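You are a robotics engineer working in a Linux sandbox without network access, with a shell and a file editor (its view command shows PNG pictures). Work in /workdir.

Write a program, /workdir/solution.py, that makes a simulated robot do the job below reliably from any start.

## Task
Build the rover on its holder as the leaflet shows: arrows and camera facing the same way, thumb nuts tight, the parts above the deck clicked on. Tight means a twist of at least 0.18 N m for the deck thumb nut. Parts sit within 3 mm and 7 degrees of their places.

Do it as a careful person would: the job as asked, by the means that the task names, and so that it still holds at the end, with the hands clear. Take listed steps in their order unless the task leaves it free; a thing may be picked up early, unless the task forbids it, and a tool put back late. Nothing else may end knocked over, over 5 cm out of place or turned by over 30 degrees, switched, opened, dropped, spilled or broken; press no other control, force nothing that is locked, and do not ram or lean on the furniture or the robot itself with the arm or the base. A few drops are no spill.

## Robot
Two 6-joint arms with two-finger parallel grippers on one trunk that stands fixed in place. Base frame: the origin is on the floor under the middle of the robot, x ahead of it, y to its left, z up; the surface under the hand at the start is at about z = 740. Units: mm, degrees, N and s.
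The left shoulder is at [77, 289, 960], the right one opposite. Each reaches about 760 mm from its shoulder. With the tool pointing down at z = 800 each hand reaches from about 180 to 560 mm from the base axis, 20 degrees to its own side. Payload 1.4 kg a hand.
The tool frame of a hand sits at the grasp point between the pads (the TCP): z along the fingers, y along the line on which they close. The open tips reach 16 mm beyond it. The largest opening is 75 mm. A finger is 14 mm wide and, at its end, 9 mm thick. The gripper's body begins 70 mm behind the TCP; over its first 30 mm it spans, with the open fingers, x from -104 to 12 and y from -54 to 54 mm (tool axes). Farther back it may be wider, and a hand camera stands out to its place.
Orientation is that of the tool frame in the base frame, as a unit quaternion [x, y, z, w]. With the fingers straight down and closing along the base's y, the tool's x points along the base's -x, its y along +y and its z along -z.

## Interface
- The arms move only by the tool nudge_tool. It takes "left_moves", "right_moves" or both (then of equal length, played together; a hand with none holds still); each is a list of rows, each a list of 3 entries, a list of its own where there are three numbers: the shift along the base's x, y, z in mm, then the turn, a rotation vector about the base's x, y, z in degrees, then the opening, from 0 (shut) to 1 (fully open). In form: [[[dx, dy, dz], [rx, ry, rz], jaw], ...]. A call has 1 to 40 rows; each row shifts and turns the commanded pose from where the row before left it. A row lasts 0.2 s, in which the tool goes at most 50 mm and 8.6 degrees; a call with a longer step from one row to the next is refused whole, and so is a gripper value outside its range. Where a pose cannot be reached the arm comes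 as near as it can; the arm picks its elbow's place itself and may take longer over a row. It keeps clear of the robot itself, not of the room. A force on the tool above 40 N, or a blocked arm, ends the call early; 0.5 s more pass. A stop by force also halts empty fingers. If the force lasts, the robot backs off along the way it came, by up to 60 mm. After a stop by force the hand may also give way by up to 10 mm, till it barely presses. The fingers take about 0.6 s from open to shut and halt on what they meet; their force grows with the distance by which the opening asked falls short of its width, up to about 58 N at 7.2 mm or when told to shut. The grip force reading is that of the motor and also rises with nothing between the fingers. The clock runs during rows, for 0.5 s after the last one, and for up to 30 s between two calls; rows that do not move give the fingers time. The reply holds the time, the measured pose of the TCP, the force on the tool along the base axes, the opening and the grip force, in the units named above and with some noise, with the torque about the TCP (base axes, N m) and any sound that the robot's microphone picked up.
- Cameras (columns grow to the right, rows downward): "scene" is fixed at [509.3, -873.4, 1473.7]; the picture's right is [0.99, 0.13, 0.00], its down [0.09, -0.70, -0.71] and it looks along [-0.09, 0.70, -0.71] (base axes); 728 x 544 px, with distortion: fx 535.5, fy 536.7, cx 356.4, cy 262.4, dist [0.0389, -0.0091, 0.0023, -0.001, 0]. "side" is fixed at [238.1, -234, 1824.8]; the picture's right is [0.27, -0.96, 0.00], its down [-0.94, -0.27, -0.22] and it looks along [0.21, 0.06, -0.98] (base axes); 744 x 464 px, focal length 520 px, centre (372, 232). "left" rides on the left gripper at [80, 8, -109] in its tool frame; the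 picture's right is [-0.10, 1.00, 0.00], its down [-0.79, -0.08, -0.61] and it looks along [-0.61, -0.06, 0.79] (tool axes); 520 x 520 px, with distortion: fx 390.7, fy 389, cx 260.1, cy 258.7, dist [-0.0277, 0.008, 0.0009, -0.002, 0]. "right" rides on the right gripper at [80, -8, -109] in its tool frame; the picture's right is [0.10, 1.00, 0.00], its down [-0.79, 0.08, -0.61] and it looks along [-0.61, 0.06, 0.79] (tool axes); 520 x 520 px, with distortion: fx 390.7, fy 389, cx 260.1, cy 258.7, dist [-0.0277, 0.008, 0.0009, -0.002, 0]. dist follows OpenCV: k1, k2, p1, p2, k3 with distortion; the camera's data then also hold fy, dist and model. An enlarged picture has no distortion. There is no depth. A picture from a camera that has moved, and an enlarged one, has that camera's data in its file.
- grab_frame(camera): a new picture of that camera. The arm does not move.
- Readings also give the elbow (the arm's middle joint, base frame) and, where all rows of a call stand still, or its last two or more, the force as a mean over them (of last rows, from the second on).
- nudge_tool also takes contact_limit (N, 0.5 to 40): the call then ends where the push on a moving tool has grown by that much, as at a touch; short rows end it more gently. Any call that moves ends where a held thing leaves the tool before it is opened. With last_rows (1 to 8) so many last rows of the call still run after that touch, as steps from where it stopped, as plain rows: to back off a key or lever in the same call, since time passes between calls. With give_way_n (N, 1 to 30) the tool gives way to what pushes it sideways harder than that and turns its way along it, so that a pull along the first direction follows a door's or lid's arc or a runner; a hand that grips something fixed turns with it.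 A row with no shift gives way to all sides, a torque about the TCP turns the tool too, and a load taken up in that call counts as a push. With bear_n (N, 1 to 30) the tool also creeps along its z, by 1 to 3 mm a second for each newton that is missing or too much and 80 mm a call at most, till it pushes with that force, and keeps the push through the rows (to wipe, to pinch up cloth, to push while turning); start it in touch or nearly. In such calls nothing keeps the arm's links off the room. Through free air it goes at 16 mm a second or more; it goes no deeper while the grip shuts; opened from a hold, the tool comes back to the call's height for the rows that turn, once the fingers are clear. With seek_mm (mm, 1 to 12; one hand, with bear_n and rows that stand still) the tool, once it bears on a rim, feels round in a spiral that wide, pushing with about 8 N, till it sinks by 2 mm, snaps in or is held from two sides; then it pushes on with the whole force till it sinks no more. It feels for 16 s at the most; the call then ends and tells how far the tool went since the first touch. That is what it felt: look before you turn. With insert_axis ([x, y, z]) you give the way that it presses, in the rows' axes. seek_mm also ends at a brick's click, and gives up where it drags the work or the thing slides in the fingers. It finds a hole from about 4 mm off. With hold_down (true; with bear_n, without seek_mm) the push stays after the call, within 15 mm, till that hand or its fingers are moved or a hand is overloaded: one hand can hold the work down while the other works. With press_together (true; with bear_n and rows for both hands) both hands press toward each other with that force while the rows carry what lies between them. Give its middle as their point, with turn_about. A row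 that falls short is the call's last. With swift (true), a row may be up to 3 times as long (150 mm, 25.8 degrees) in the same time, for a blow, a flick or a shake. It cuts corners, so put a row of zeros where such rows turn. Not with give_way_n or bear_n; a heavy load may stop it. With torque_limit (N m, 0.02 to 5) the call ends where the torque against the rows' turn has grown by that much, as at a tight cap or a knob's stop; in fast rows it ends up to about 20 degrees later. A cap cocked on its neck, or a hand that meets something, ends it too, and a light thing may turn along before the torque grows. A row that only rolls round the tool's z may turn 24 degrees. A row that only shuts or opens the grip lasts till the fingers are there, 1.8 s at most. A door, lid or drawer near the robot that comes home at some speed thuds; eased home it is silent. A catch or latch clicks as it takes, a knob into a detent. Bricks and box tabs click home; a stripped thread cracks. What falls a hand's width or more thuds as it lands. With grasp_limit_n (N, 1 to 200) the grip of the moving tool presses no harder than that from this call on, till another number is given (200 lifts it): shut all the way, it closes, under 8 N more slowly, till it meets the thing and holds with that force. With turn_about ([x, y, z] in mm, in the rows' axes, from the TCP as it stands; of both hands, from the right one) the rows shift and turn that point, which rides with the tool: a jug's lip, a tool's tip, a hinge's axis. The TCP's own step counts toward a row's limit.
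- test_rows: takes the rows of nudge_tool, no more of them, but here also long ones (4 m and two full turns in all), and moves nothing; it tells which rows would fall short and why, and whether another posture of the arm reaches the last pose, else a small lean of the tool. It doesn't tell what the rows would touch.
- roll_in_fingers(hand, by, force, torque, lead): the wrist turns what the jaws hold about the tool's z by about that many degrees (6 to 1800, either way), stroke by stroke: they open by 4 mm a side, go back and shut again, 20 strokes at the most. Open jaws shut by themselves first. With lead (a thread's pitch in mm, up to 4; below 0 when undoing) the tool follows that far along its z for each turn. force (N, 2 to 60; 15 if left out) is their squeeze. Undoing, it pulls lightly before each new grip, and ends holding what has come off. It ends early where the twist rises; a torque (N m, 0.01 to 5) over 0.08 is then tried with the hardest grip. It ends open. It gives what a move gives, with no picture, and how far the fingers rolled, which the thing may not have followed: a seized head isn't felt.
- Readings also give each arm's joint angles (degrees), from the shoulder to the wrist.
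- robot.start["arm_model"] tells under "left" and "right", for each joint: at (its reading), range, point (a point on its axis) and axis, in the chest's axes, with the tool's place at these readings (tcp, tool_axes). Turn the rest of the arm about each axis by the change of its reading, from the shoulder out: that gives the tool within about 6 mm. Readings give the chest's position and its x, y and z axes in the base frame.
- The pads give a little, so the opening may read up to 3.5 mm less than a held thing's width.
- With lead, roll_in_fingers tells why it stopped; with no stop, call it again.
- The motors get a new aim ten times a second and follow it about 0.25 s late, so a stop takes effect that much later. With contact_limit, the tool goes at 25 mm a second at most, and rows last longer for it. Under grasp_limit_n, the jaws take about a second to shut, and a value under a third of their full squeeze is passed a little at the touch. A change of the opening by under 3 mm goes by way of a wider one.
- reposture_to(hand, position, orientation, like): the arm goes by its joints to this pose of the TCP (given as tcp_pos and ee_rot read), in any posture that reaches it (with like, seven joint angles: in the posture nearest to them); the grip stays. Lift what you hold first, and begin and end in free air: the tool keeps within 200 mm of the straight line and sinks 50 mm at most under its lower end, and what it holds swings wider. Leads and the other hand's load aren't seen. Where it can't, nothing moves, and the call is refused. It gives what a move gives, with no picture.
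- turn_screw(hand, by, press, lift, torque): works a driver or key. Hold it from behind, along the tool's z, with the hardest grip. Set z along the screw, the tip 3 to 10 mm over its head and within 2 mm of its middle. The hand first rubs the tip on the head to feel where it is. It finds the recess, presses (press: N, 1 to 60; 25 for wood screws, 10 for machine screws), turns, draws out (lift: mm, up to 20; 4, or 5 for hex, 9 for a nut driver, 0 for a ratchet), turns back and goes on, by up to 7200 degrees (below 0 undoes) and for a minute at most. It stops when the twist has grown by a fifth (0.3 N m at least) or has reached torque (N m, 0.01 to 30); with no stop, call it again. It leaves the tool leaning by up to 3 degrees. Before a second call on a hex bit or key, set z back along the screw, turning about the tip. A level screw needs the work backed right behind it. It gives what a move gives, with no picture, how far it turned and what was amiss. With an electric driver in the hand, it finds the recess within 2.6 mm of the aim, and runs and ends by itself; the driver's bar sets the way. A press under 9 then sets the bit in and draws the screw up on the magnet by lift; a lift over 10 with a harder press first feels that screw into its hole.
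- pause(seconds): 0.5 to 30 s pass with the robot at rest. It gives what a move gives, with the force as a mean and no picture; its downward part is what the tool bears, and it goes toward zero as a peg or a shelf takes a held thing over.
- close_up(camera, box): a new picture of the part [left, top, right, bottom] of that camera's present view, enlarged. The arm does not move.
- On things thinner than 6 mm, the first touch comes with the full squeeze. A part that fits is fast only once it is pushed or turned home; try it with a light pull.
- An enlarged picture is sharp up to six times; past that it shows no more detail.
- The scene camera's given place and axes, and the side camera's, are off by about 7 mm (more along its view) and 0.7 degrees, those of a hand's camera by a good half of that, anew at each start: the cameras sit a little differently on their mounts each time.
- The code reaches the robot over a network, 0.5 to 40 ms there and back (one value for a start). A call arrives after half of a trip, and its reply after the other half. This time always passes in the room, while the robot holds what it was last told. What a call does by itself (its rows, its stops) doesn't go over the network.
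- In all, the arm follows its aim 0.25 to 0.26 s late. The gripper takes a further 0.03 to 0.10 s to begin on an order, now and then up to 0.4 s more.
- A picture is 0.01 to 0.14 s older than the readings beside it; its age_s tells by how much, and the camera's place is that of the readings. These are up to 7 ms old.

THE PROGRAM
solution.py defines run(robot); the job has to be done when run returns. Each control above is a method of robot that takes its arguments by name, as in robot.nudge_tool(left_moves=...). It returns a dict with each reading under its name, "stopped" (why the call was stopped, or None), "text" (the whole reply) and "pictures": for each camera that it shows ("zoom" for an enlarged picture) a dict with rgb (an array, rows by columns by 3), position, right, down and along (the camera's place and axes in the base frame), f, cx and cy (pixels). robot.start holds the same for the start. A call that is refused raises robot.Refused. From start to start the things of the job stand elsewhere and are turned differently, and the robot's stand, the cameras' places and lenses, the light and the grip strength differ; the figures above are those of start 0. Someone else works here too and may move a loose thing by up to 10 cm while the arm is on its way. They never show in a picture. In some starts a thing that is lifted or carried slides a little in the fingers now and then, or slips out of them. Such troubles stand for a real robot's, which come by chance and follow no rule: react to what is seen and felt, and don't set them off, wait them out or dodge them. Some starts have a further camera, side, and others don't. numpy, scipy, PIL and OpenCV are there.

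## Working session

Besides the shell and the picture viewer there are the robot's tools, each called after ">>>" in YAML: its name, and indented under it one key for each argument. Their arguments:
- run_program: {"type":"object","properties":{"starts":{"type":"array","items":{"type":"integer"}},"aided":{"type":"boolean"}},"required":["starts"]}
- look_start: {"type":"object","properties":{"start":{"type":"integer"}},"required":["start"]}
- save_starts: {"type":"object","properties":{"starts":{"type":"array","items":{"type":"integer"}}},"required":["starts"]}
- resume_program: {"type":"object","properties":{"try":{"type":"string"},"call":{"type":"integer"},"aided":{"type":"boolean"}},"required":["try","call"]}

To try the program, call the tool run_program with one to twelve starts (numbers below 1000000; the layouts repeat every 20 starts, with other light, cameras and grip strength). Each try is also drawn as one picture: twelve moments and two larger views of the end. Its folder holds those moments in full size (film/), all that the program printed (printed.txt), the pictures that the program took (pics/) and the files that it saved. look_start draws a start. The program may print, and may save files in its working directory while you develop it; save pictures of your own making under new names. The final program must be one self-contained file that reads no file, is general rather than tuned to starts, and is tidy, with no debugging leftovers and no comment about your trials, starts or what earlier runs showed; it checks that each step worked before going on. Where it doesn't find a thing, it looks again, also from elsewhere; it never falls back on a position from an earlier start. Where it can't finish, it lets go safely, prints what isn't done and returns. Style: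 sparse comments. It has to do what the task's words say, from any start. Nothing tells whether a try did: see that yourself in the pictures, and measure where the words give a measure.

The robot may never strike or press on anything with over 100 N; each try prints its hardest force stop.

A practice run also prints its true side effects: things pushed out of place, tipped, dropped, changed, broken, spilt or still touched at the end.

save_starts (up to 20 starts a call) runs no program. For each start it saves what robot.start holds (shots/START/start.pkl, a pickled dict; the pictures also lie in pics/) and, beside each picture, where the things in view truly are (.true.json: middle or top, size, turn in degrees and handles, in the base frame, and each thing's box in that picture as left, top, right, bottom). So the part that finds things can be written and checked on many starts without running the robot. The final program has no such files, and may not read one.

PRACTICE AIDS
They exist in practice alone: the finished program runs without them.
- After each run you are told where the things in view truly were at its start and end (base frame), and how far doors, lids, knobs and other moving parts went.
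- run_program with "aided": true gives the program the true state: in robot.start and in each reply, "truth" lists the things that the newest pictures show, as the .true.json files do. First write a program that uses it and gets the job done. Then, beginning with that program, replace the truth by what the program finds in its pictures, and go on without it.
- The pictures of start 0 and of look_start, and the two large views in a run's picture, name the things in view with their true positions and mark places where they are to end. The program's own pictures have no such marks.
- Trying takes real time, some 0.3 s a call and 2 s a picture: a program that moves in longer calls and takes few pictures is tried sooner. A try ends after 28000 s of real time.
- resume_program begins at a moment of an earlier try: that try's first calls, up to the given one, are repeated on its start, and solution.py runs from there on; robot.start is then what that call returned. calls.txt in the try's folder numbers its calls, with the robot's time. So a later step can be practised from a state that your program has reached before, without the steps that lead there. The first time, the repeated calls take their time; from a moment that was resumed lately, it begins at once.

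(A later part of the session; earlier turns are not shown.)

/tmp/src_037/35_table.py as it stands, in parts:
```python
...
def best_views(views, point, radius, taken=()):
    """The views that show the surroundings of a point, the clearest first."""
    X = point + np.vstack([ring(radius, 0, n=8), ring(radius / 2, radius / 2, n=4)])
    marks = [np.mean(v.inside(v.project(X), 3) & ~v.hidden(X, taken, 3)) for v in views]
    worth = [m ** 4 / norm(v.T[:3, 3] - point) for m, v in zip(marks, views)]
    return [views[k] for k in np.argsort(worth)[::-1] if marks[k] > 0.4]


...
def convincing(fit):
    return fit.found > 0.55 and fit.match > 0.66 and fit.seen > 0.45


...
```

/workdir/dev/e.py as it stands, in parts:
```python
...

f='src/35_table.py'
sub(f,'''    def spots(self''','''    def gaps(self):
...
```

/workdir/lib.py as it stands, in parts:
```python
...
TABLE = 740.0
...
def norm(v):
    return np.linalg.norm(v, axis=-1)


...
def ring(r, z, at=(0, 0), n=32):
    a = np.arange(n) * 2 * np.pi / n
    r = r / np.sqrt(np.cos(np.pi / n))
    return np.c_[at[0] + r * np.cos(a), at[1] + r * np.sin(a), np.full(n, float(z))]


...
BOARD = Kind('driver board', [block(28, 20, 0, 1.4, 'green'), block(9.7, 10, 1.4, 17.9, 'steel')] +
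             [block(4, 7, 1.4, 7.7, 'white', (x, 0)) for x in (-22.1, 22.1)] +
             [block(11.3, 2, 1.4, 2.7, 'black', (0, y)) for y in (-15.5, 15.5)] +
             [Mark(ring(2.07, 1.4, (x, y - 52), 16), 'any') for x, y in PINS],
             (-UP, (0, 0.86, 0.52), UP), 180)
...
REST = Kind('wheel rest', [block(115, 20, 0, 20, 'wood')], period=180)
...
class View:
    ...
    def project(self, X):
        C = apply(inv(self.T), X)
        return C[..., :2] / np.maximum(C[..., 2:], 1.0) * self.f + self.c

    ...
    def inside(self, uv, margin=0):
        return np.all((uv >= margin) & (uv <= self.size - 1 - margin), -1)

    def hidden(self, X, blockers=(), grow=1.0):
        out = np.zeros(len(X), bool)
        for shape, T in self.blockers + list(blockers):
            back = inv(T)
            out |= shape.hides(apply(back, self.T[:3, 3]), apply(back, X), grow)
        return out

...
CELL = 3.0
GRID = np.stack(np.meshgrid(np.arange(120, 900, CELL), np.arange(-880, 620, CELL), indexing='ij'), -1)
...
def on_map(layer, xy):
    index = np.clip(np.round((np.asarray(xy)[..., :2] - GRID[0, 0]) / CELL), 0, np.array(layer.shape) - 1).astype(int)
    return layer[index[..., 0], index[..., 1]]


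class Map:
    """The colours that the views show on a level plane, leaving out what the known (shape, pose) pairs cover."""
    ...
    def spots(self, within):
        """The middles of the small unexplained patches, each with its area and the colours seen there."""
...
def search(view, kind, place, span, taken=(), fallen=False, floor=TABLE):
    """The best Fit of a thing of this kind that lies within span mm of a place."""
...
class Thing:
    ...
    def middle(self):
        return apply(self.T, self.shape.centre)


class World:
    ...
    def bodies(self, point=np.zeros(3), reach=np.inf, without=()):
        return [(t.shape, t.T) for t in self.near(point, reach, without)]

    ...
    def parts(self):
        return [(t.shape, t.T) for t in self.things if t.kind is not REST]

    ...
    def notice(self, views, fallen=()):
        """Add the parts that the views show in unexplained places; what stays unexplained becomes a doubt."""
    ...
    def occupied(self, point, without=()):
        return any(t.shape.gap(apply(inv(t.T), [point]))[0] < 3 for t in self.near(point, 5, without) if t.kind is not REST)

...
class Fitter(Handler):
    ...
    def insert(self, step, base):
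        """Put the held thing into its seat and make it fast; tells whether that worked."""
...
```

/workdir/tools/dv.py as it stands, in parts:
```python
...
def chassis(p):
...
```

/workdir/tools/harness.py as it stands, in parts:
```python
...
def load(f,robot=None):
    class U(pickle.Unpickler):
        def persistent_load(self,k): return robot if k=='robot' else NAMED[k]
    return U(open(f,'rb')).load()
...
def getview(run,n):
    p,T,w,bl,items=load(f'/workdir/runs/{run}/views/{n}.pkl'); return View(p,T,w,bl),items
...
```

```bash
cd /workdir; cat src/60_survey.py src/65_seek.py src/70_skills.py
```

```text
# ---------------------------------------------------------------- looking over the table

PARK = np.array([-30, 5, 100, 75, 90, -30.0])


class Unfinished(Exception):
    pass


def stance(arm, turn, reach, height, slant):
    place = pose([60, -300 * arm.side, 0]) @ flat(0, 0, 0, arm.side * turn)
    return solve(arm.side, place @ pose((reach, 0, height), spin(1, 180 - slant)))


def spread(choices, count, first):
    """Some joint angles that differ widely, in an order that makes short moves."""
    weights = np.array([1, 1, 1, 1.5, 1.5, 0.7])
    chosen = [choices[np.argmin(norm((choices - first) * weights))]]
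    while len(chosen) < count:
        chosen.append(choices[np.argmax(np.min([norm((choices - q) * weights) for q in chosen], 0))])
    ordered = [chosen.pop(0)]
    while chosen:
        ordered.append(chosen.pop(int(np.argmin([norm((q - ordered[-1]) * weights) for q in chosen]))))
    return ordered


class Shot:
    """A picture kept with the arm's readings, so that it can be placed again once the arm is better known."""

    def __init__(self, arm, point=None, radius=None):
        self.arm, self.picture = arm, arm.snap(point, radius)
        self.q, self.strain, self.gap = arm.q.copy(), arm.strain(), round(arm.gap)

    def view(self):
        tool = self.arm.tool_at(self.q, self.strain)
        return View(self.picture, tool @ self.arm.camera, self.arm.wood, [(hand_shape(self.gap), tool)])


class Surveyor:
    """Finds the things, and how the arms differ from their readings."""

    def __init__(self, robot):
        self.arms, self.world = [Arm(robot, 'left'), Arm(robot, 'right')], World()
        self.active = self.chassis = self.held = self.hold = self.sure_hold = None
        self.fitted = {}

    def use(self, arm):
        if self.active not in (None, arm):
            self.travel(self.active, PARK)
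            arm.refresh(0)
        self.active = arm

    def travel(self, arm, q):
        self.use(arm)
        arm.refresh()
        q = np.clip(q, LOWER + [1, 1, 3, 1, 1, 1], UPPER - 1)
        return arm.go(route(self.world, arm, q, self.held, self.hold), 150 if self.held else 200, hold=3)

    def sweep(self, arm, shift=0.0):
        """Pictures along a near arc and then a far one, which stays over the table that the near one showed."""
        shots, first = [], -38 if arm.side > 0 else -12
        for turn in np.linspace(first, 45, 3) + shift:
            self.travel(arm, stance(arm, turn, 270, 1015, 0))
            shots.append(Shot(arm))
        if arm.wood is None:
            arm.wood = wood_hue([shot.picture for shot in shots])
            self.find_fingers(shots[0])
        table = ConvexHull(np.vstack([GRID[Map([shot.view() for shot in shots]).table], CHEST[:, :2], [[300, 300], [300, -300]]]))
        for turn in np.linspace(50, first, 4 if arm.side > 0 else 3) + shift:
            for reach in (380, 320, 260):
                q = stance(arm, turn, reach, 1060, 20)
                if (apply(arm.tool_at(q), BODY.points)[:, :2] @ table.equations[:, :2].T + table.equations[:, 2]).max() < 15:
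                    break
            self.travel(arm, q)
            shots.append(Shot(arm))
        return shots

    @staticmethod
    def find_fingers(shot):
        arm, hand = shot.arm, hand_shape(shot.gap)
        view, nominal = View(shot.picture, np.eye(4), arm.wood), inv(arm.mount)
        T = slide(view, Shape(hand.solids[:4]), [nominal], 10, level=False)[0]
        fit = refine(view, hand, T, information(T, 4, 0.25, about=arm.mount[:3, 3]), nominal)
        if fit.found > 0.6:
            arm.camera = inv(fit.T)

    def roomy(self, arm, choices, least=14):
        """Those of the joint angles at which hand and arm are well clear of everything."""
        points = self.world.points(np.array([400, 0, 800]), 1000, 12)
        tools = arm.tool_at(choices)
        room = np.minimum(hand_room(tools, SPAN, points, points), link_room(arm, choices, points))
        return choices[room > least]

    def calibrate(self, arm):
        """Look at the chassis from several sides; its first sighting fixes the frame for both arms."""
        centre = self.chassis.T[:3, 3]
        choices = np.vstack([arm.vantages(centre, distance, rise=5) for distance in (260, 320)])
        choices = self.roomy(arm, choices[arm.tool_at(choices)[:, 2, 3] > TABLE + 160])
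        sightings, shots = [], []
        for count in (6, 5):
            for q in spread(choices, count, arm.q) if len(choices) and len(sightings) < 5 else ():
                self.travel(arm, q)
                shot = Shot(arm, centre, 150 if sightings else 170)
                shots.append(shot)
                view, T = shot.view(), self.chassis.T
                poses = [T @ flat(0, 0, 0, yaw) for yaw in (-6, -3, 0, 3, 6)]
                T = slide(view, CHASSIS.shape, poses, 45, level=False)[0]
                fit = refine(view, CHASSIS.shape, T, information(T, 10, 3), reaches=(14, 10, 8, 6, 4, 3, 2.5))
                if fit.found > 0.38 and fit.seen > 0.4:
                    sightings.append((shot.q, shot.strain, inv(view.T) @ fit.T, self.chassis.T))
                    arm.calibrate(sightings)
                    self.chassis.T = self.chassis.T @ inv(fit.T) @ by_arrow(view, CHASSIS, fit.T)
        if len(sightings) < 3:
            raise Unfinished(f'the {arm.name} camera could not make out the chassis')
        return shots

    def survey(self):
        for arm in self.arms:
            arm.synchronise()
            arm.go(PARK)
        shots = []
        for shift in (0, -14, 10):
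            shots += [shot for arm in self.arms for shot in self.sweep(arm, shift)]
            self.chassis = self.world.find_plate([shot.view() for shot in shots], CHASSIS)
            if self.chassis:
                break
        else:
            raise Unfinished('the chassis was not found')
        self.chassis.T = flat(*self.chassis.T[:2, 3], CHASSIS_TOP, yaw_of(self.chassis.T))
        self.world.find_plate([shot.view() for shot in shots], DECK)
        self.world.chart([shot.view() for shot in shots])
        for arm in self.arms[::-1]:
            shots += self.calibrate(arm)
        self.take_stock([shot.view() for shot in shots])

    def take_stock(self, views):
        world = self.world
        world.things, world.doubts = [t for t in world.things if not t.loose and t.kind is not REST], []
        if not any(t.kind is DECK for t in world.things):
            world.find_plate(views, DECK)
        world.chart(views)
        world.notice(views)
        world.find_rest(views)


# ---------------------------------------------------------------- finding things again

class Lost(Exception):
    """A part is not where it was thought to be."""

    def __init__(self, thing):
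        super().__init__(f'a {thing.kind.name} is not where it was')
        self.thing = thing


class Seeker(Surveyor):
    def look(self, arm, point=None, radius=None):
        return Shot(arm, point, radius).view()

    def peer(self, point, distance, count):
        """Views of a point from some different sides."""
        for arm in sorted(self.arms, key=lambda a: norm(a.home[:3, 3] - point) - 150 * (a is self.active)):
            choices = arm.vantages(point, distance, slants=(10, 25, 40, 52), rise=13)
            choices = choices[arm.tool_at(choices)[:, 2, 3] > TABLE + 0.4 * distance]
            if len(choices) and len(choices := self.roomy(arm, choices)):
                for q in spread(choices, count, arm.q):
                    self.travel(arm, q)
                    yield self.look(arm)
                return

    def lose(self, thing):
        self.world.things.remove(thing)
        return Lost(thing)

    def locate(self, arm, thing):
        """Look at a thing and at its neighbours."""
        world, view = self.world, self.look(arm)
        fit = world.refit(view, thing, 16)
        if not confirming(fit) and (fit.seen > 0.25 or fit.wooden > 0.7):
            floor = TABLE + max(clearance(thing.kind, grounded(thing.kind, thing.T)), 0)
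            fit = search(view, thing.kind, thing.middle, 30, world.bodies(thing.middle, 130, [thing]), True, floor)
            say('search', fit.found, fit.match, fit.seen, view=view, item=(thing.shape, fit.T))
            if not convincing(fit):
                raise self.lose(thing)
            thing.T = fit.T
        world.review(view, [t for t in world.near(thing.middle, 70, [thing]) if t.loose or t.kind is REST])

    def hunting_views(self, kind, last):
        """Views of ever less likely places for a missing part."""
        if last is not None:
            yield from self.peer(np.r_[last[:2], TABLE], 340, 3)
        for shift in (-10, 8):
            doubts = [spot for spot in self.world.doubts if spot[2][kind.colour] > 0.12]
            for place, _, _ in sorted(doubts, key=lambda spot: -spot[2][kind.colour])[:5]:
                yield from self.peer(np.r_[place, TABLE], 240, 1)
            for arm in self.arms:
                yield from (shot.view() for shot in self.sweep(arm, shift))
            for way in range(shift, 360 + shift, 60):
                yield from self.peer(apply(self.chassis.T, spin(2, way) @ [110, 0, -28]), 280, 1)

    def hunt(self, kind, count, last=None, dropped=True):
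        """Look round until so many loose parts of the kind are known; tells whether they are."""
        world, views = self.world, []
        for view in self.hunting_views(kind, last):
            views.append(view)
            say('hunt', kind.name, view=view)
            world.review(view, [t for t in world.near(view.T[:3, 3], 400) if t.loose], [kind])
            if kind is DECK:
                world.find_plate(views[-3:], DECK)
            elif dropped and len(world.loose(kind)) < count:
                world.notice_aloft(view, kind, self.fitted.get((DECK, 0), self.chassis))
            if len(world.loose(kind)) >= count:
                return True
        return False


# ---------------------------------------------------------------- taking and leaving things

def centred(hold, grasp):
    """The nearest pose in the hand that the closed fingers allow."""
    off = pose_twist(hold @ grasp)
    return twist_pose(off * [1, 0, 1, 0, 1, 0]) @ inv(grasp)


def close(A, B, shift, turn):
    off = pose_twist(inv(A) @ B)
    return norm(off[:3]) < shift and norm(off[3:]) < turn


class Handler(Seeker):
    def approach(self, move):
        """Bring the open hand over the thing and look; gives the move as it can be made from there."""
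        arm, thing = move.arm, move.thing
        self.use(arm)
        for _ in range(3):
            above = shifted(thing.T @ move.grasp, move.way_in + 22 * UP)
            arm.jaw = min(move.opening + 10, SPAN)
            if not self.travel(arm, arm.nearest_joints(above[None])[0]):
                break
            self.locate(arm, thing)
            better = best_move([arm], Site(self.world, thing, thing.T, way_out(self.world, thing), above), move.end)
            if better is None:
                break
            move = better
            if close(above, shifted(thing.T @ move.grasp, move.way_in + 22 * UP), 22, 18):
                return move
        thing.fail(thing.T @ move.grasp)
        return None

    def reach(self, move):
        """Lower the fingers round the thing; tells whether they stand well."""
        arm, thing = move.arm, move.thing
        arm.jaw = move.opening
        arm.glide([shifted(thing.T @ move.grasp, share * move.way_in) for share in (1, 0.75, 0.48)], 50)
        for tolerance in (0, 1, 1.3, 1.8, 2.3):
            view, others = self.look(arm), self.world.bodies(thing.middle, 110, [thing])
            level = ramp(unit(thing.middle - view.T[:3, 3])[2], -0.5, -0.1)
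            prior = information(thing.T, (3, 3, 4 * level + (1 if thing.kind is DRIVE else 0.5)), (1, 1, 2), about=thing.shape.centre)
            fit = refine(view, thing.shape, thing.T, prior, grounded(thing.kind, thing.T), others, (12, 8, 5, 4, 3, 2.5))
            off = pose_twist(inv(arm.tool) @ fit.T @ move.grasp)
            say('at grasp', off, fit.found, fit.match, view=view, item=(thing.shape, fit.T))
            if fit.found < 0.35 or fit.match < 0.4 or arm.stopped or tolerance and off[2] > 7:
                return False
            thing.T = fit.T
            if np.all(np.abs(off) < tolerance * np.array([2, 2.2, 2, 2.5, 5, 2.5])):
                return True
            arm.glide([shifted(thing.T @ move.grasp, share * move.way_in) for share in ((0,) if tolerance else (0.36, 0))], 25)
        return False

    def grip(self, move):
        """Close the fingers on the thing; tells whether the hand has it."""
        move = self.approach(move)
        if move is None:
            return False
        arm, thing = move.arm, move.thing
        if self.reach(move):
            self.hold = self.sure_hold = centred(inv(arm.tool) @ thing.T, move.grasp)
            arm.set_jaw(move.width - 0.5, 0)
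            say('closed', arm.gap - move.width)
            if -4.5 < arm.gap - move.width < 3:
                self.held, self.move = thing, move
                arm.load = (WEIGHTS.get(thing.kind, 0.15), apply(self.hold, thing.shape.centre))
                return True
            arm.set_jaw(move.opening)
        thing.fail(thing.T @ move.grasp)
        arm.glide([shifted(arm.tool, move.way_in)])
        return False

    def take(self, move):
        """Pick the thing up; tells whether the hand has it."""
        if not self.grip(move):
            return False
        self.active.glide([shifted(self.active.tool, shift) for shift in self.move.start.way_out], hold=0)
        self.check_grip()
        return True

    def drag(self, thing):
        """Draw a thing that no hand can take into the open, but not a button by its cap; tells whether that could be done."""
        if thing.kind is BUTTON and thing.T[2, 2] > 0.7:
            return False
        plan = best_drag(self.world, self.arms, thing, self.chassis.T)
        for _ in range(3):
            if plan is None:
                return False
            arm, tool, way_in, shift = plan
            self.use(arm)
            arm.jaw, above = 0.0, shifted(tool, way_in + 14 * UP)
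            say('== drag', thing.kind.name, thing.middle, arm.name, arm.rough_joints(tool), shift, arm.robot.t)
            self.travel(arm, arm.nearest_joints(above[None])[0])
            self.locate(arm, thing)
            plan = best_drag(self.world, [arm], thing, self.chassis.T, tool)
            if plan and close(above, shifted(plan[1], plan[2] + 14 * UP), 25, 20):
                break
        else:
            return False
        arm, tool, way_in, shift = plan
        arm.glide([shifted(tool, share * way_in) for share in (1, 0.4)], 40)
        before = thing.middle
        self.world.refit(self.look(arm), thing, 8)
        tool = shifted(tool, thing.middle - before)
        arm.glide([shifted(tool, 4 * UP), shifted(tool, -5 * UP)], 20)
        say('pressed', arm.tool[:3, 3] - tool[:3, 3], view=self.look(arm), item=(thing.shape, thing.T))
        path = drag_path(arm, arm.tool, shift[None], np.linspace(0, 1, 2 + int(norm(shift) / 5))[1:])[:, 0]
        arm.rub(path, apply(path, [[0, 0, 16]])[:, 0], 3.5)
        moved = apply(arm.tool, [0, 0, 16]) - apply(tool, [0, 0, 16])
        say('dragged', moved, shift)
        arm.glide([shifted(arm.tool, way_in), shifted(arm.tool, way_in + 14 * UP)])
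        thing.T = shifted(thing.T, moved * [1, 1, 0] * (1 if moved[2] > -5 else 0.2))
        thing.failures, thing.misses = thing.failures + [tool], 0
        self.locate(arm, thing)
        return True

    def check_grip(self):
        arm, thing = self.active, self.held
        thing.T = arm.tool @ self.hold
        if arm.gap < self.move.width - 7:
            self.held, arm.load = None, NO_LOAD
            raise self.lose(thing)

    def carry(self, T):
        """Bring the held thing to a pose, or as near to it as the arm can."""
        arm = self.active
        self.travel(arm, arm.nearest_joints((T @ inv(self.hold))[None])[0])
        self.check_grip()

    def lower(self, goal, heights, speed):
        """Move the held thing straight through some heights over its goal; gives its offset from that."""
        self.active.glide([shifted(goal, z * UP) @ inv(self.hold) for z in heights], speed, point=goal[:3, 3])
        self.check_grip()
        off = np.r_[self.held.T[:3, 3] - goal[:3, 3], pose_twist(inv(goal) @ self.held.T)[3:]]
        say('   at', off)
        return off

    def measure_hold(self, view):
        """Find how the thing sits in the fingers now; tells whether the view showed that."""
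        arm, thing, grasp = self.active, self.held, self.move.grasp
        tool, others = arm.tool, self.world.bodies(thing.middle, 60, [thing])

        def pulled(hold, sideways=3.0, tilt=5.0):
            T, across = tool @ centred(hold, grasp), unit(np.cross(tool[:3, 1], UP))
            axes = np.c_[across, tool[:3, 1], np.cross(across, tool[:3, 1])]
            prior = information(T, (sideways, 0.6, 3), (0.6, tilt, 0.8), axes, apply(grasp, [0, 0, 9]))
            return refine(view, thing.shape, tool @ hold, prior, T, others, (10, 7, 5, 4, 3, 2.5))

        fit = pulled(self.sure_hold, *((0.6, 0.5) if thing.shape.radius < 30 else (3, 1.2 if thing.kind is DRIVE else 0.6)))
        if fit.found < 0.75:
            turns = pose((0, 0, 9)) @ pose(R=spin(1, np.arange(-48, 49, 6))) @ pose((0, 0, -9))
            poses = slide(view, thing.shape, tool @ turns @ self.hold, 14, level=False)[:4] if fit.found < 0.62 else []
            other = max((pulled(hold) for hold in [self.hold] + [inv(tool) @ T for T in poses]), key=lambda f: f.found)
            if other.found > max(fit.found + 0.12, 0.5):
                say('slid', fit.found, pose_twist(inv(tool) @ fit.T @ grasp))
                fit, self.sure_hold = other, inv(tool) @ other.T
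        say('hold', pose_twist(inv(tool) @ fit.T @ grasp), fit.found, fit.match, fit.seen, view=view, item=(thing.shape, fit.T))
        if fit.found > 0.35:
            self.hold, thing.T = inv(tool) @ fit.T, fit.T
        return fit.found > 0.35

    def as_held(self):
        """The grasp that the hand really has."""
        return Grasps(self.held.kind, [inv(self.hold)], [self.move.width], [0])

    def open_hand(self):
        arm = self.active
        arm.load = NO_LOAD
        arm.relax()
        arm.set_jaw(self.move.release)
        self.held = None

    def let_go(self):
        self.open_hand()
        self.active.glide([shifted(self.active.tool, self.move.way_back)])

    def put_down(self, planned=True):
        """Leave the held thing on the table: where the move meant it to go if that can be, else at the nearest free place."""
        arm, thing, move = self.active, self.held, self.move
        for _ in range(3):
            if not planned:
                site = resting_site(self.world, arm, thing, self.chassis.T, self.as_held())
                if site is None:
                    raise Unfinished(f'there is no place to put the {thing.kind.name} down')
                move.end_at(site, 0, inv(self.hold))
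            before = self.hold
            self.carry(shifted(move.goal, 30 * UP))
            self.measure_hold(self.look(arm))
            planned = close(before, self.hold, 6, 6)
            if planned:
                break
        self.lower(move.goal, (16, -7), 30)
        self.let_go()
        thing.T, thing.misses = pose(np.r_[thing.T[:2, 3], move.goal[2, 3]], move.goal[:3, :3]), 0
```

```bash
cd /workdir; cat src/75_fit_in.py src/80_main.py; cat solution.py
```

```text
# ---------------------------------------------------------------- fitting parts

TIGHT = 0.34


class Fitter(Handler):
    def sight(self, view, base, goal):
        """The goal as this arm must reach for it, going by where the view shows its base."""
        others = self.world.bodies(base.middle, 60, [base])
        prior = information(base.T, (3, 3, 2), (0.4, 0.4, 0.6), about=apply(inv(base.T), goal[:3, 3]))
        fit = refine(view, base.shape, base.T, prior, blockers=others, reaches=(12, 9, 6, 4, 3, 2.5), count=500)
        if fit.found < 0.45:
            T = slide(view, base.shape, [base.T], 9, others)[0]
            other = refine(view, base.shape, T, prior, base.T, others, (9, 6, 4, 3, 2.5), 500)
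            fit = max(fit, other, key=lambda f: f.found)
        say('base', pose_twist(inv(goal) @ fit.T @ inv(base.T) @ goal), fit.found, fit.seen, view=view, item=(base.shape, fit.T))
        return fit.T @ inv(base.T) @ goal if fit.found > 0.3 else None

    def rehearse(self, step, base, move):
        """Sight the base from where the hand will hold a part that hides it."""
        arm = move.arm
        self.travel(arm, arm.nearest_joints(shifted(move.goal @ move.grasp, step.hover * UP)[None])[0])
        goal = self.sight(self.look(arm), base, move.goal)
        if goal is not None:
            move.end = step.site(self.world, move.thing, goal, favoured=goal @ move.grasp)

    def goal_in(self, view, base):
        return self.move.goal if self.held.kind is DECK else self.sight(view, base, self.move.goal)

    def line_up(self, step, base):
        """Hold the thing over its seat and measure both; gives the goal, or None if this grasp will not do."""
        arm, thing, move = self.active, self.held, self.move
        for _ in range(3):
            if not close(thing.T, shifted(move.goal, step.hover * UP), 9, 4):
                self.carry(shifted(move.goal, step.hover * UP))
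            view = self.look(arm)
            if not self.measure_hold(view):
                return None
            site = step.site(self.world, thing, move.end.T, favoured=move.goal @ inv(self.hold), grasps=self.as_held())
            if move.end_at(site, 0, inv(self.hold)) == np.inf:
                return None
            if close(thing.T, shifted(move.goal, step.hover * UP), 12, 9):
                return self.goal_in(view, base)
        return None

    def gauge(self, step, goal):
        """Set the held thing down beside its hole: the height at which it stops tells how far from the camera it really is."""
        arm, site = self.active, self.move.end
        sides = pose(goal[:3, 3] + np.outer([5.5, -5.5], arm.tool[:3, 1] * [1, 1, 0]), goal[:3, :3])
        beside = sides[np.argmax(hand_room(shifted(sides, step.depth * UP) @ inv(self.hold), self.move.width, site.fine, site.coarse))]
        error = step.depth - 0.3 - self.lower(beside, (step.depth + 10, step.depth - 9), 25)[2]
        sight = unit(self.held.T[:3, 3] - (arm.tool @ arm.camera)[:3, 3])
        say('gauge', error, sight)
        if abs(error) < 6:
            self.hold = inv(arm.tool) @ shifted(self.held.T, error * sight * sight[2] / (sight[2] ** 2 + 0.05))
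        self.lower(beside, [step.depth + 14], 50)

    def insert(self, step, base):
        """Put the held thing into its seat and make it fast; tells whether that worked."""
        for count in range(5):
            goal = self.line_up(step, base)
            if goal is None:
                return False
            self.active.sound = None
            if step.gauged:
                self.gauge(step, goal)
            if step.kind is BUTTON:
                goal = shifted(goal, spin(2, 137 * count)[:, 0] * min(0.4 * count, 1))
            off = self.lower(goal, (step.depth + 10, step.depth - 7), 25)
            entered = off[2] < step.entered and norm(off[:2]) < 4.5 or step.kind is BUTTON
            if not entered and off[2] < step.depth + 7:
                entered = self.feel_for_hole(goal, step.entered if step.gauged else off[2] - 3, 137 * count) or step.kind is NUT
            if entered and self.make_fast(step, base, goal):
                return True
            self.withdraw(step, goal)
        return False

    def make_fast(self, step, base, goal):
        finish = {NUT: self.screw, BUTTON: self.twist_on}.get(step.kind, self.press_home)
        return finish(step, base, pose(np.r_[self.held.T[:2, 3], goal[2, 3]], goal[:3, :3]))

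    def withdraw(self, step, goal):
        """Lift the held thing off its seat, a little at a time; if it sticks, leave it there rather than lift the rover."""
        thing = self.held
        while thing.T[2, 3] < goal[2, 3] + step.depth - 1.5:
            if self.bears_pull() and self.bears_pull():
                self.let_go()
                raise Lost(thing)
        self.active.relax()
        self.lower(pose(np.r_[thing.T[:2, 3], goal[2, 3]], thing.T[:3, :3]), [step.hover], 60)

    def feel_for_hole(self, goal, height, heading=0):
        """Slide the held thing round in a widening spiral; tells whether it sank below the height or was caught."""
        arm, thing = self.active, self.held
        rim, places = thing.T[2, 3], []
        for turns in np.arange(0, 4, 0.5)[:, None] + np.linspace(0, 0.5, 7)[1:]:
            points = np.r_[goal[:2, 3], rim] + spin(2, heading - 360 * turns)[:, :, 0] * (0.4 + turns[:, None])
            arm.rub(pose(points, goal[:3, :3]) @ inv(self.hold), points[0], 3.0, min(0.15 + 0.1 * turns[0], 0.4))
            self.check_grip()
            places.append(thing.T[:2, 3])
            say('   rub', thing.T[:3, 3] - goal[:3, 3], points[-1] - goal[:3, 3])
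            if thing.T[2, 3] < goal[2, 3] + height or turns[0] > 1.2 and norm(np.diff(places[-3:], axis=0)).max() < 1.7:
                return True
        return False

    def press_home(self, step, base, goal):
        """Guide the entered thing down and press it in; on the deck it must click."""
        arm, thing = self.active, self.held
        for height in (step.depth - 22, -1):
            if -2 < height < thing.T[2, 3] - goal[2, 3] - 4:
                off = self.lower(goal, [height], 35)
                if off[2] > height + 5.5 and self.feel_for_hole(goal, off[2] - 3):
                    off = self.lower(goal, [height], 35)
                if off[2] > height + 5.5 or norm(off[:2]) > 4.5:
                    return False
        for force in (4,) if step.base is CHASSIS else (7, 12, 17):
            if force < 15 or not arm.clicked:
                arm.push(-force * UP, goal[:3, 3])
                self.check_grip()
        return (step.base is CHASSIS or arm.clicked or self.bears_pull()) and self.seated(base)

    def bears_pull(self):
        arm = self.active
        arm.relax()
        before = arm.tool[2, 3]
        arm.glide([shifted(arm.tool, 7 * UP)], 20)
        self.check_grip()
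        rise = arm.tool[2, 3] - before
        say('pull', rise)
        arm.relax()
        return rise < 3.5

    def seated(self, base):
        view = self.look(self.active)
        self.measure_hold(view)
        goal = self.goal_in(view, base)
        off = pose_twist(inv(self.move.goal if goal is None else goal) @ self.held.T)
        say('seated', off)
        if self.active.clicked or self.held.kind is SPACER:
            return norm(off[:2]) < 6 and off[2] < 5
        return norm(off[:2]) < 6 and off[2] < 4 and norm(off[3:5]) < 4

    def arc(self, goal, grasp):
        """Joint angles for the longest clockwise turn about the goal's axis, in steps of 3 degrees."""
        arm, site = self.active, self.move.end
        tools = goal @ pose(R=spin(2, np.arange(240, -241, -3.0))) @ grasp
        q = arm.joints_for(tools)
        room = hand_room(tools, self.move.width + 12, site.fine, site.coarse)
        ends = np.r_[-1, np.nonzero((leeway(q) < 3) | (q[:, 2] < SUPPLE - 3) | (room < min(1, room[80] - 0.5)))[0], len(q)]
        return q[ends[ends < 80].max() + 1:ends[ends > 80].min()]

    def ahead(self, arc):
        """What is left of an arc."""
        return arc[np.argmin(np.abs(arc[:, 5] - self.active.q[5])) + 1:]

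    def twist_on(self, step, base, goal):
        """Turn the button on its peg until its square socket sinks over that; where it catches, ease off and push."""
        arm, thing = self.active, self.held
        for turn in range(0, 101, 5):
            aim = goal @ flat(0, 0, 0, -turn)
            if leeway(arm.joints_for(aim @ inv(self.hold))) < 1:
                break
            off = self.lower(aim, [-2], 25)
            wedged = off[5] > 1.3 and turn > 0
            if off[2] > step.entered and (wedged or off[2] < step.depth - 2.6):
                arm.push(-8 * UP, goal[:3, 3], arm.joints_for(thing.T @ flat(0, 0, 0, 3 * wedged) @ inv(self.hold), arm.strain()))
                self.check_grip()
                say('eased', thing.T[2, 3] - goal[2, 3])
            if thing.T[2, 3] < goal[2, 3] + step.entered:
                return self.press_home(step, base, goal @ flat(0, 0, 0, yaw_of(inv(goal) @ thing.T)))
            if off[5] > 3:
                break
        return False

    def screw(self, step, base, goal):
        """Start the nut on its thread, then run it down stroke by stroke and tighten it."""
        arm, move, fresh = self.active, self.move, self.move.start.T[2, 3] < goal[2, 3] - 10
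        stroke = arm.paced(self.ahead(self.arc(self.held.T, inv(self.hold))), 90)
        arm.follow(stroke, 2, joint_torques(arm.side, stroke, -3.5 * UP, goal[:3, 3]), torque_limit=0.2)
        self.check_grip()
        say('started', self.held.T[:3, 3] - goal[:3, 3], len(stroke))
        if not self.bears_pull():
            return False
        goal = pose(np.r_[self.held.T[:2, 3], goal[2, 3]], goal[:3, :3])
        self.held.T, turned, free_run = goal, 0, 1500 * fresh
        arc = self.arc(shifted(goal, 2 * UP), move.grasp)
        while turned < 3600:
            self.open_hand()
            arm.refresh(250)
            arm.go(arc[len(arc) - len(self.ahead(arc)) - 1::-1], 100)
            arm.set_jaw(0)
            say('regrip', arm.gap - move.width, turned, (arm.tool @ inv(move.grasp))[:3, 3] - goal[:3, 3])
            if abs(arm.gap - move.width) > 5:
                self.let_go()
                raise self.lose(move.thing)
            turned += 3 * len(arc)
            speed, limit = (100, 0.2) if turned < free_run else (65, 0.13)
            while len(self.ahead(arc)) > 2 and not arm.go(self.ahead(arc), speed, torque_limit=limit):
                if self.tighten(arc):
                    return True
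            say('stroke', 100 * arm.torque)
        raise Unfinished('a thumb nut did not get tight')

    def tighten(self, arc):
        """Turn on in small steps while the nut resists; tells whether it is tight."""
        arm = self.active
        for count, q in enumerate(self.ahead(arc)):
            arm.follow([q], hold=3)
            say('tighten', arm.q[5], arm.aim[5] - arm.q[5], 100 * arm.torque, arm.gap)
            if arm.torque[2] > TIGHT:
                return True
            if count > 2 and arm.torque[2] < 0.12:
                break
        return False


# ---------------------------------------------------------------- the job

class Job(Fitter):
    def base_of(self, step):
        return self.chassis if step.base is CHASSIS else self.fitted[step.base, 0]

    def open_seats(self, step):
        return {k: self.base_of(step).T @ seat for k, seat in enumerate(step.seats) if (step.kind, k) not in self.fitted}

    def foresee(self, step):
        """The parts as they will sit by the time of a step, and that step's seats."""
        bases, parts = {CHASSIS: self.chassis.T}, []
        for earlier in STEPS:
            seats = bases[earlier.base] @ np.array(earlier.seats)
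            if earlier is step:
                return parts, seats
            bases[earlier.kind] = seats[0]
            parts += [Thing(earlier.kind, T) for T in seats]

    def set_aside(self, thing):
        """Bring a thing to a place where the rover will not be in the way; tells whether there was a way to."""
        step = next(step for step in STEPS if step.kind is thing.kind)
        parts, seats = self.foresee(step)
        later, start = self.world.changed([], parts), Site(self.world, thing, thing.T, way_out(self.world, thing))
        move = thing.misses < 3 and staged_move(later, self.arms, thing, start, step.site(later, thing, seats[0]), self.chassis.T)
        if not move:
            return self.drag(thing)
        say('== aside', thing.kind.name, thing.middle, move.arm.name, move.cost, move.goal[:3, 3], self.arms[0].robot.t)
        if self.take(move):
            self.put_down()
        return True

    def missing(self, kind):
        return KIT.get(kind, 1) - sum(fitted is kind for fitted, _ in self.fitted) - len(self.world.loose(kind))

    def make_room(self, step):
        """Find a step's parts, and bring out those that the growing rover would put beyond the hands."""
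        world, kinds = self.world, [earlier.kind for earlier in STEPS[:STEPS.index(step)]]
        if self.missing(step.kind) > 0:
            self.hunt(step.kind, KIT.get(step.kind, 1), dropped=False)
        for _ in range(7):
            checkpoint(self, step)
            later = world.changed([t for t in world.things if t.loose and t.kind in kinds], self.foresee(step)[0])
            hemmed = [t for t in world.loose(step.kind)
                      if norm(t.middle - self.chassis.middle) < 260 and not takeable(later, self.arms, t)]
            try:
                if not any(map(self.set_aside, hemmed)):
                    return
            except Lost as lost:
                self.recover(lost.thing)

    def recover(self, thing):
        say('LOST', thing.kind.name, thing.middle)
        if self.missing(thing.kind) > 0:
            self.hunt(thing.kind, len(self.world.loose(thing.kind)) + 1, thing.middle)

    def free(self, things):
        """Change the place of one of the things, or else of a neighbour that may be in the way."""
        neighbours = [other for thing in things for other in self.world.near(thing.middle, 60, things) if other.loose]
        if not any(map(self.drag, things)) and not any(map(self.set_aside, neighbours)):
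            raise Unfinished(f'a {things[0].kind.name} lies where no hand can take it')

    def advance(self, step):
        """Fit one part, or at least bring it where it can be fitted from."""
        world, base, seats = self.world, self.base_of(step), self.open_seats(step)
        if not world.loose(step.kind) and not self.hunt(step.kind, 1):
            raise Unfinished(f'a {step.kind.name} was not found')
        things = world.loose(step.kind)
        move, k = half_done(world, self.arms, step, things, seats)
        started = move is not None
        if not started:
            move, k = choose(world, self.arms, step, things, seats, self.chassis.T)
            if move is None or move.thing.misses > 2:
                return self.free(things if move is None else [move.thing])
        thing = move.thing
        say('==', step.kind.name, thing.middle, move.arm.name, 'seat', k, move.cost, angle((thing.T @ move.grasp)[:3, 2], -UP), angle((move.goal @ move.grasp)[:3, 2], -UP), self.arms[0].robot.t, started)
        if step.kind is DECK and k is not None:
            self.rehearse(step, base, move)
        if not (self.grip(move) if started else self.take(move)):
            return None
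        if k is None:
            return self.put_down()
        if started and self.finish_off(step, base) or self.insert(step, base):
            self.let_go()
            thing.T = seats[k]
            if self.active.sound != 'pop':
                thing.loose, self.fitted[step.kind, k] = False, thing
            return None
        thing.failures.append(self.move.goal @ self.move.grasp)
        return self.put_down(planned=False)

    def finish_off(self, step, base):
        """Make a part fast that was found on its seat, or else lift it off that."""
        move, self.active.sound = self.move, None
        move.goal = min(move.goal @ step.kind.twins, key=lambda T: norm(pose_twist(inv(T) @ self.held.T)[3:]))
        if self.make_fast(step, base, move.goal):
            return True
        self.withdraw(step, move.goal)
        return False

    def inspect(self, plate):
        """Look over the parts on a plate, and count out again those that are not in their seats."""
        world = self.world
        unseen = {key: t for key, t in self.fitted.items() if t.middle[2] > plate.T[2, 3] and t is not plate}
        for view in self.peer(plate.middle + 20 * UP, 300, 6):
            T = self.sight(view, plate, plate.T)
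            for key, thing in list(unseen.items()) if T is not None else ():
                seat = T @ inv(plate.T) @ thing.T
                fit = refine(view, thing.shape, seat, information(seat, 1.5, 1.5), blockers=world.bodies(thing.middle, 130, [thing]))
                say('inspect', thing.kind.name, pose_twist(inv(seat) @ fit.T), fit.found, fit.match, fit.seen, view=view, item=(thing.shape, fit.T))
                if fit.found > 0.45 and fit.match > 0.55 and fit.seen > 0.4 and close(seat, fit.T, 3.5, 6):
                    del unseen[key]
            if not unseen:
                break
        for key in unseen:
            say('NOT SEATED', key[0].name)
            world.things.remove(self.fitted.pop(key))
        return not unseen

    def carry_out(self, step):
        for _ in range(10 + 6 * len(step.seats)):
            checkpoint(self, step)
            if not self.open_seats(step):
                return
            try:
                self.advance(step)
            except Lost as lost:
                self.recover(lost.thing)
        raise Unfinished(f'the {step.kind.name} could not be fitted')

    def build(self):
        for step in STEPS[1:]:
            self.make_room(step)
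        for steps in (STEPS[:3], STEPS[3:]):
            for _ in range(3):
                for step in steps:
                    self.carry_out(step)
                if self.inspect(self.fitted.get((DECK, 0), self.chassis)):
                    break
            else:
                raise Unfinished('not all parts were seen in their seats')

    def clear_hands(self):
        """Leave what is held where it is fast, or else on the table, and draw the arm back."""
        if self.held and self.bears_pull():
            self.let_go()
        elif self.held:
            self.put_down(planned=False)
        if self.active:
            self.travel(self.active, PARK)

    def left_to_do(self):
        counts = {step.kind.name: sum((step.kind, k) not in self.fitted for k in range(len(step.seats))) for step in STEPS}
        return ', '.join(f'{count} x {name}' for name, count in counts.items() if count)


def attempt(action):
    """Tells whether the action ran to its end."""
    try:
        action()
    except Exception as problem:
        say('FAILED', traceback.format_exc())
        print(f'Interrupted: {problem}')
        return False
    return True


def run(robot):
    job = Job(robot)
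    if attempt(job.survey):
        for _ in range(3):
            if attempt(job.build) or not attempt(job.clear_hands):
                break
    attempt(job.clear_hands)
    print(f'Not fitted: {job.left_to_do()}.' if job.left_to_do() else 'The rover is built.')
import sys; sys.path[:0]=['/workdir','/workdir/tools']
from harness import *
import resource
def run(robot):
    CUR['log']=open('say.txt','w'); spy=CUR['spy']=Spy(robot)
    try: lib.run(spy)
    finally: finish(); print('rss',resource.getrusage(0).ru_maxrss//1024)
```

```bash
cd /workdir; cat > /tmp/e1.py <<'E'
import sys
sys.path.insert(0,'/workdir/tools'); from ed import *
sub('src/35_table.py',"    return fit.found > 0.55 and fit.match > 0.66 and fit.seen > 0.45\n",
"    return fit.found > 0.55 and fit.match > 0.66 and fit.seen > (0.28 if fit.found > 0.7 and fit.match > 0.8 else 0.45)\n")
sub('src/35_table.py',"if marks[k] > 0.4]","if marks[k] > 0.3]")
E
python3 /tmp/e1.py; cat > dev/t1.py <<'E'
from harness import *
import time
run='037_start152'
b=load(f'runs/{run}/ck59.pkl'); w=b.world
print([(t.kind.name,t.middle.round()) for t in w.things])
for n in sorted(int(f[:-4]) for f in os.listdir(f'runs/{run}/views')):
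    if 60<=n<=144:
        v,_=getview(run,n); X=np.r_[575,-81,748.]
        if not v.inside(v.project(X),20): continue
        w2=copy.copy(w); w2.things=list(w.things)
        w2.notice([v],[BOARD])
        print(n,[(t.kind.name,t.middle.round()) for t in w2.things if t not in w.things])
E
./py dev/t1.py 2>&1 | tail -40
```

```text
[('chassis', array([ 439., -134.,  794.])), ('deck', array([ 461., -387.,  755.])), ('wheel drive', array([605., 130., 770.])), ('wheel drive', array([456., 221., 759.])), ('mast', array([ 317., -538.,  788.])), ('battery', array([471.,  86., 752.])), ('camera', array([ 690., -415.,  762.])), ('stop button', array([ 421., -605.,  754.])), ('thumb nut', array([335., 116., 746.])), ('spacer', array([ 571., -241.,  759.])), ('spacer', array([533.,  43., 759.])), ('thumb nut', array([398.,  46., 747.])), ('thumb nut', array([414., 303., 746.])), ('wheel drive', array([606.,  44., 769.])), ('spacer', array([682., 154., 759.])), ('wheel rest', array([609., 134., 750.]))]
90 []
93 []
95 []
97 []
99 []
101 []
133 []
135 []
138 []
140 []
144 []
```

```bash
cd /workdir; cat > dev/t1.py <<'E'
from harness import *
import time
run='037_start152'
b=load(f'runs/{run}/ck59.pkl'); w=b.world
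print(on_map(w.open_table,np.array([575,-81])))
w.open_table=CELL*distance_transform_edt((w.open_table>0)|(norm(GRID-b.chassis.T[:2,3])<175))
for n in sorted(int(f[:-4]) for f in os.listdir(f'runs/{run}/views')):
    if 60<=n<=144:
        v,_=getview(run,n); X=np.r_[575,-81,748.]
        if not v.inside(v.project(X),20): continue
        w2=copy.copy(w); w2.things=list(w.things)
        sp=[s for s in Map([v],w.parts(),TABLE+12).spots(w.open_table>12) if norm(s[0]-X[:2])<50]
        w2.notice([v],[BOARD])
        print(n,[(t.kind.name,t.middle.round()) for t in w2.things if t not in w.things],[(s[0].round(),s[1],round(s[2]['green'],2)) for s in sp])
        for s in sp:
            point=np.r_[s[0],TABLE+12]; near=w.bodies(point,110,[t for t in w.things if t.kind is REST])
            Xs=point+np.vstack([ring(30,0,n=8),ring(15,15,n=4)])
            f=search(v,BOARD,s[0],12+np.sqrt(s[1])/2,near,True)
            print('   marks',np.mean(v.inside(v.project(Xs),3)&~v.hidden(Xs,near,3)),w.occupied(point),f.T[:3,3].round(),f.T[2,:3].round(2),round(f.found,2),round(f.match,2),round(f.seen,2))
E
./py dev/t1.py 2>&1 | tail -40
```

```text
0.0
90 [] []
0 noticed driver board [560.3 -93.4 739.6] [-0.0 0.0 1.0] 0.74 0.87
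93 [('driver board', array([560., -93., 749.]))] [(array([575., -99.]), np.float64(450.0), np.float32(0.33))]
   marks 0.4166666666666667 False [560. -93. 740.] [-0.    0.01  1.  ] 0.74 0.87 0.32
0 noticed driver board [561.2 -90.8 739.6] [-0.0 0.0 1.0] 0.77 0.94
95 [('driver board', array([561., -91., 749.]))] [(array([571., -92.]), np.float64(747.0), np.float32(0.31))]
   marks 0.75 False [561. -91. 740.] [-0.01  0.01  1.  ] 0.77 0.94 0.41
97 [] []
99 [] []
101 [] []
133 [] []
0 noticed driver board [561.5 -91.0 739.3] [-0.0 0.0 1.0] 0.79 0.84
135 [('driver board', array([562., -91., 748.]))] [(array([572., -97.]), np.float64(711.0), np.float32(0.33))]
   marks 0.75 False [561. -91. 739.] [-0.    0.02  1.  ] 0.79 0.84 0.42
0 noticed driver board [561.3 -90.7 739.3] [-0.0 0.0 1.0] 0.77 0.86
138 [('driver board', array([561., -91., 748.]))] [(array([574., -98.]), np.float64(477.0), np.float32(0.36))]
   marks 0.75 False [561. -91. 739.] [-0.01  0.02  1.  ] 0.77 0.86 0.34
140 [] []
144 [] []
```

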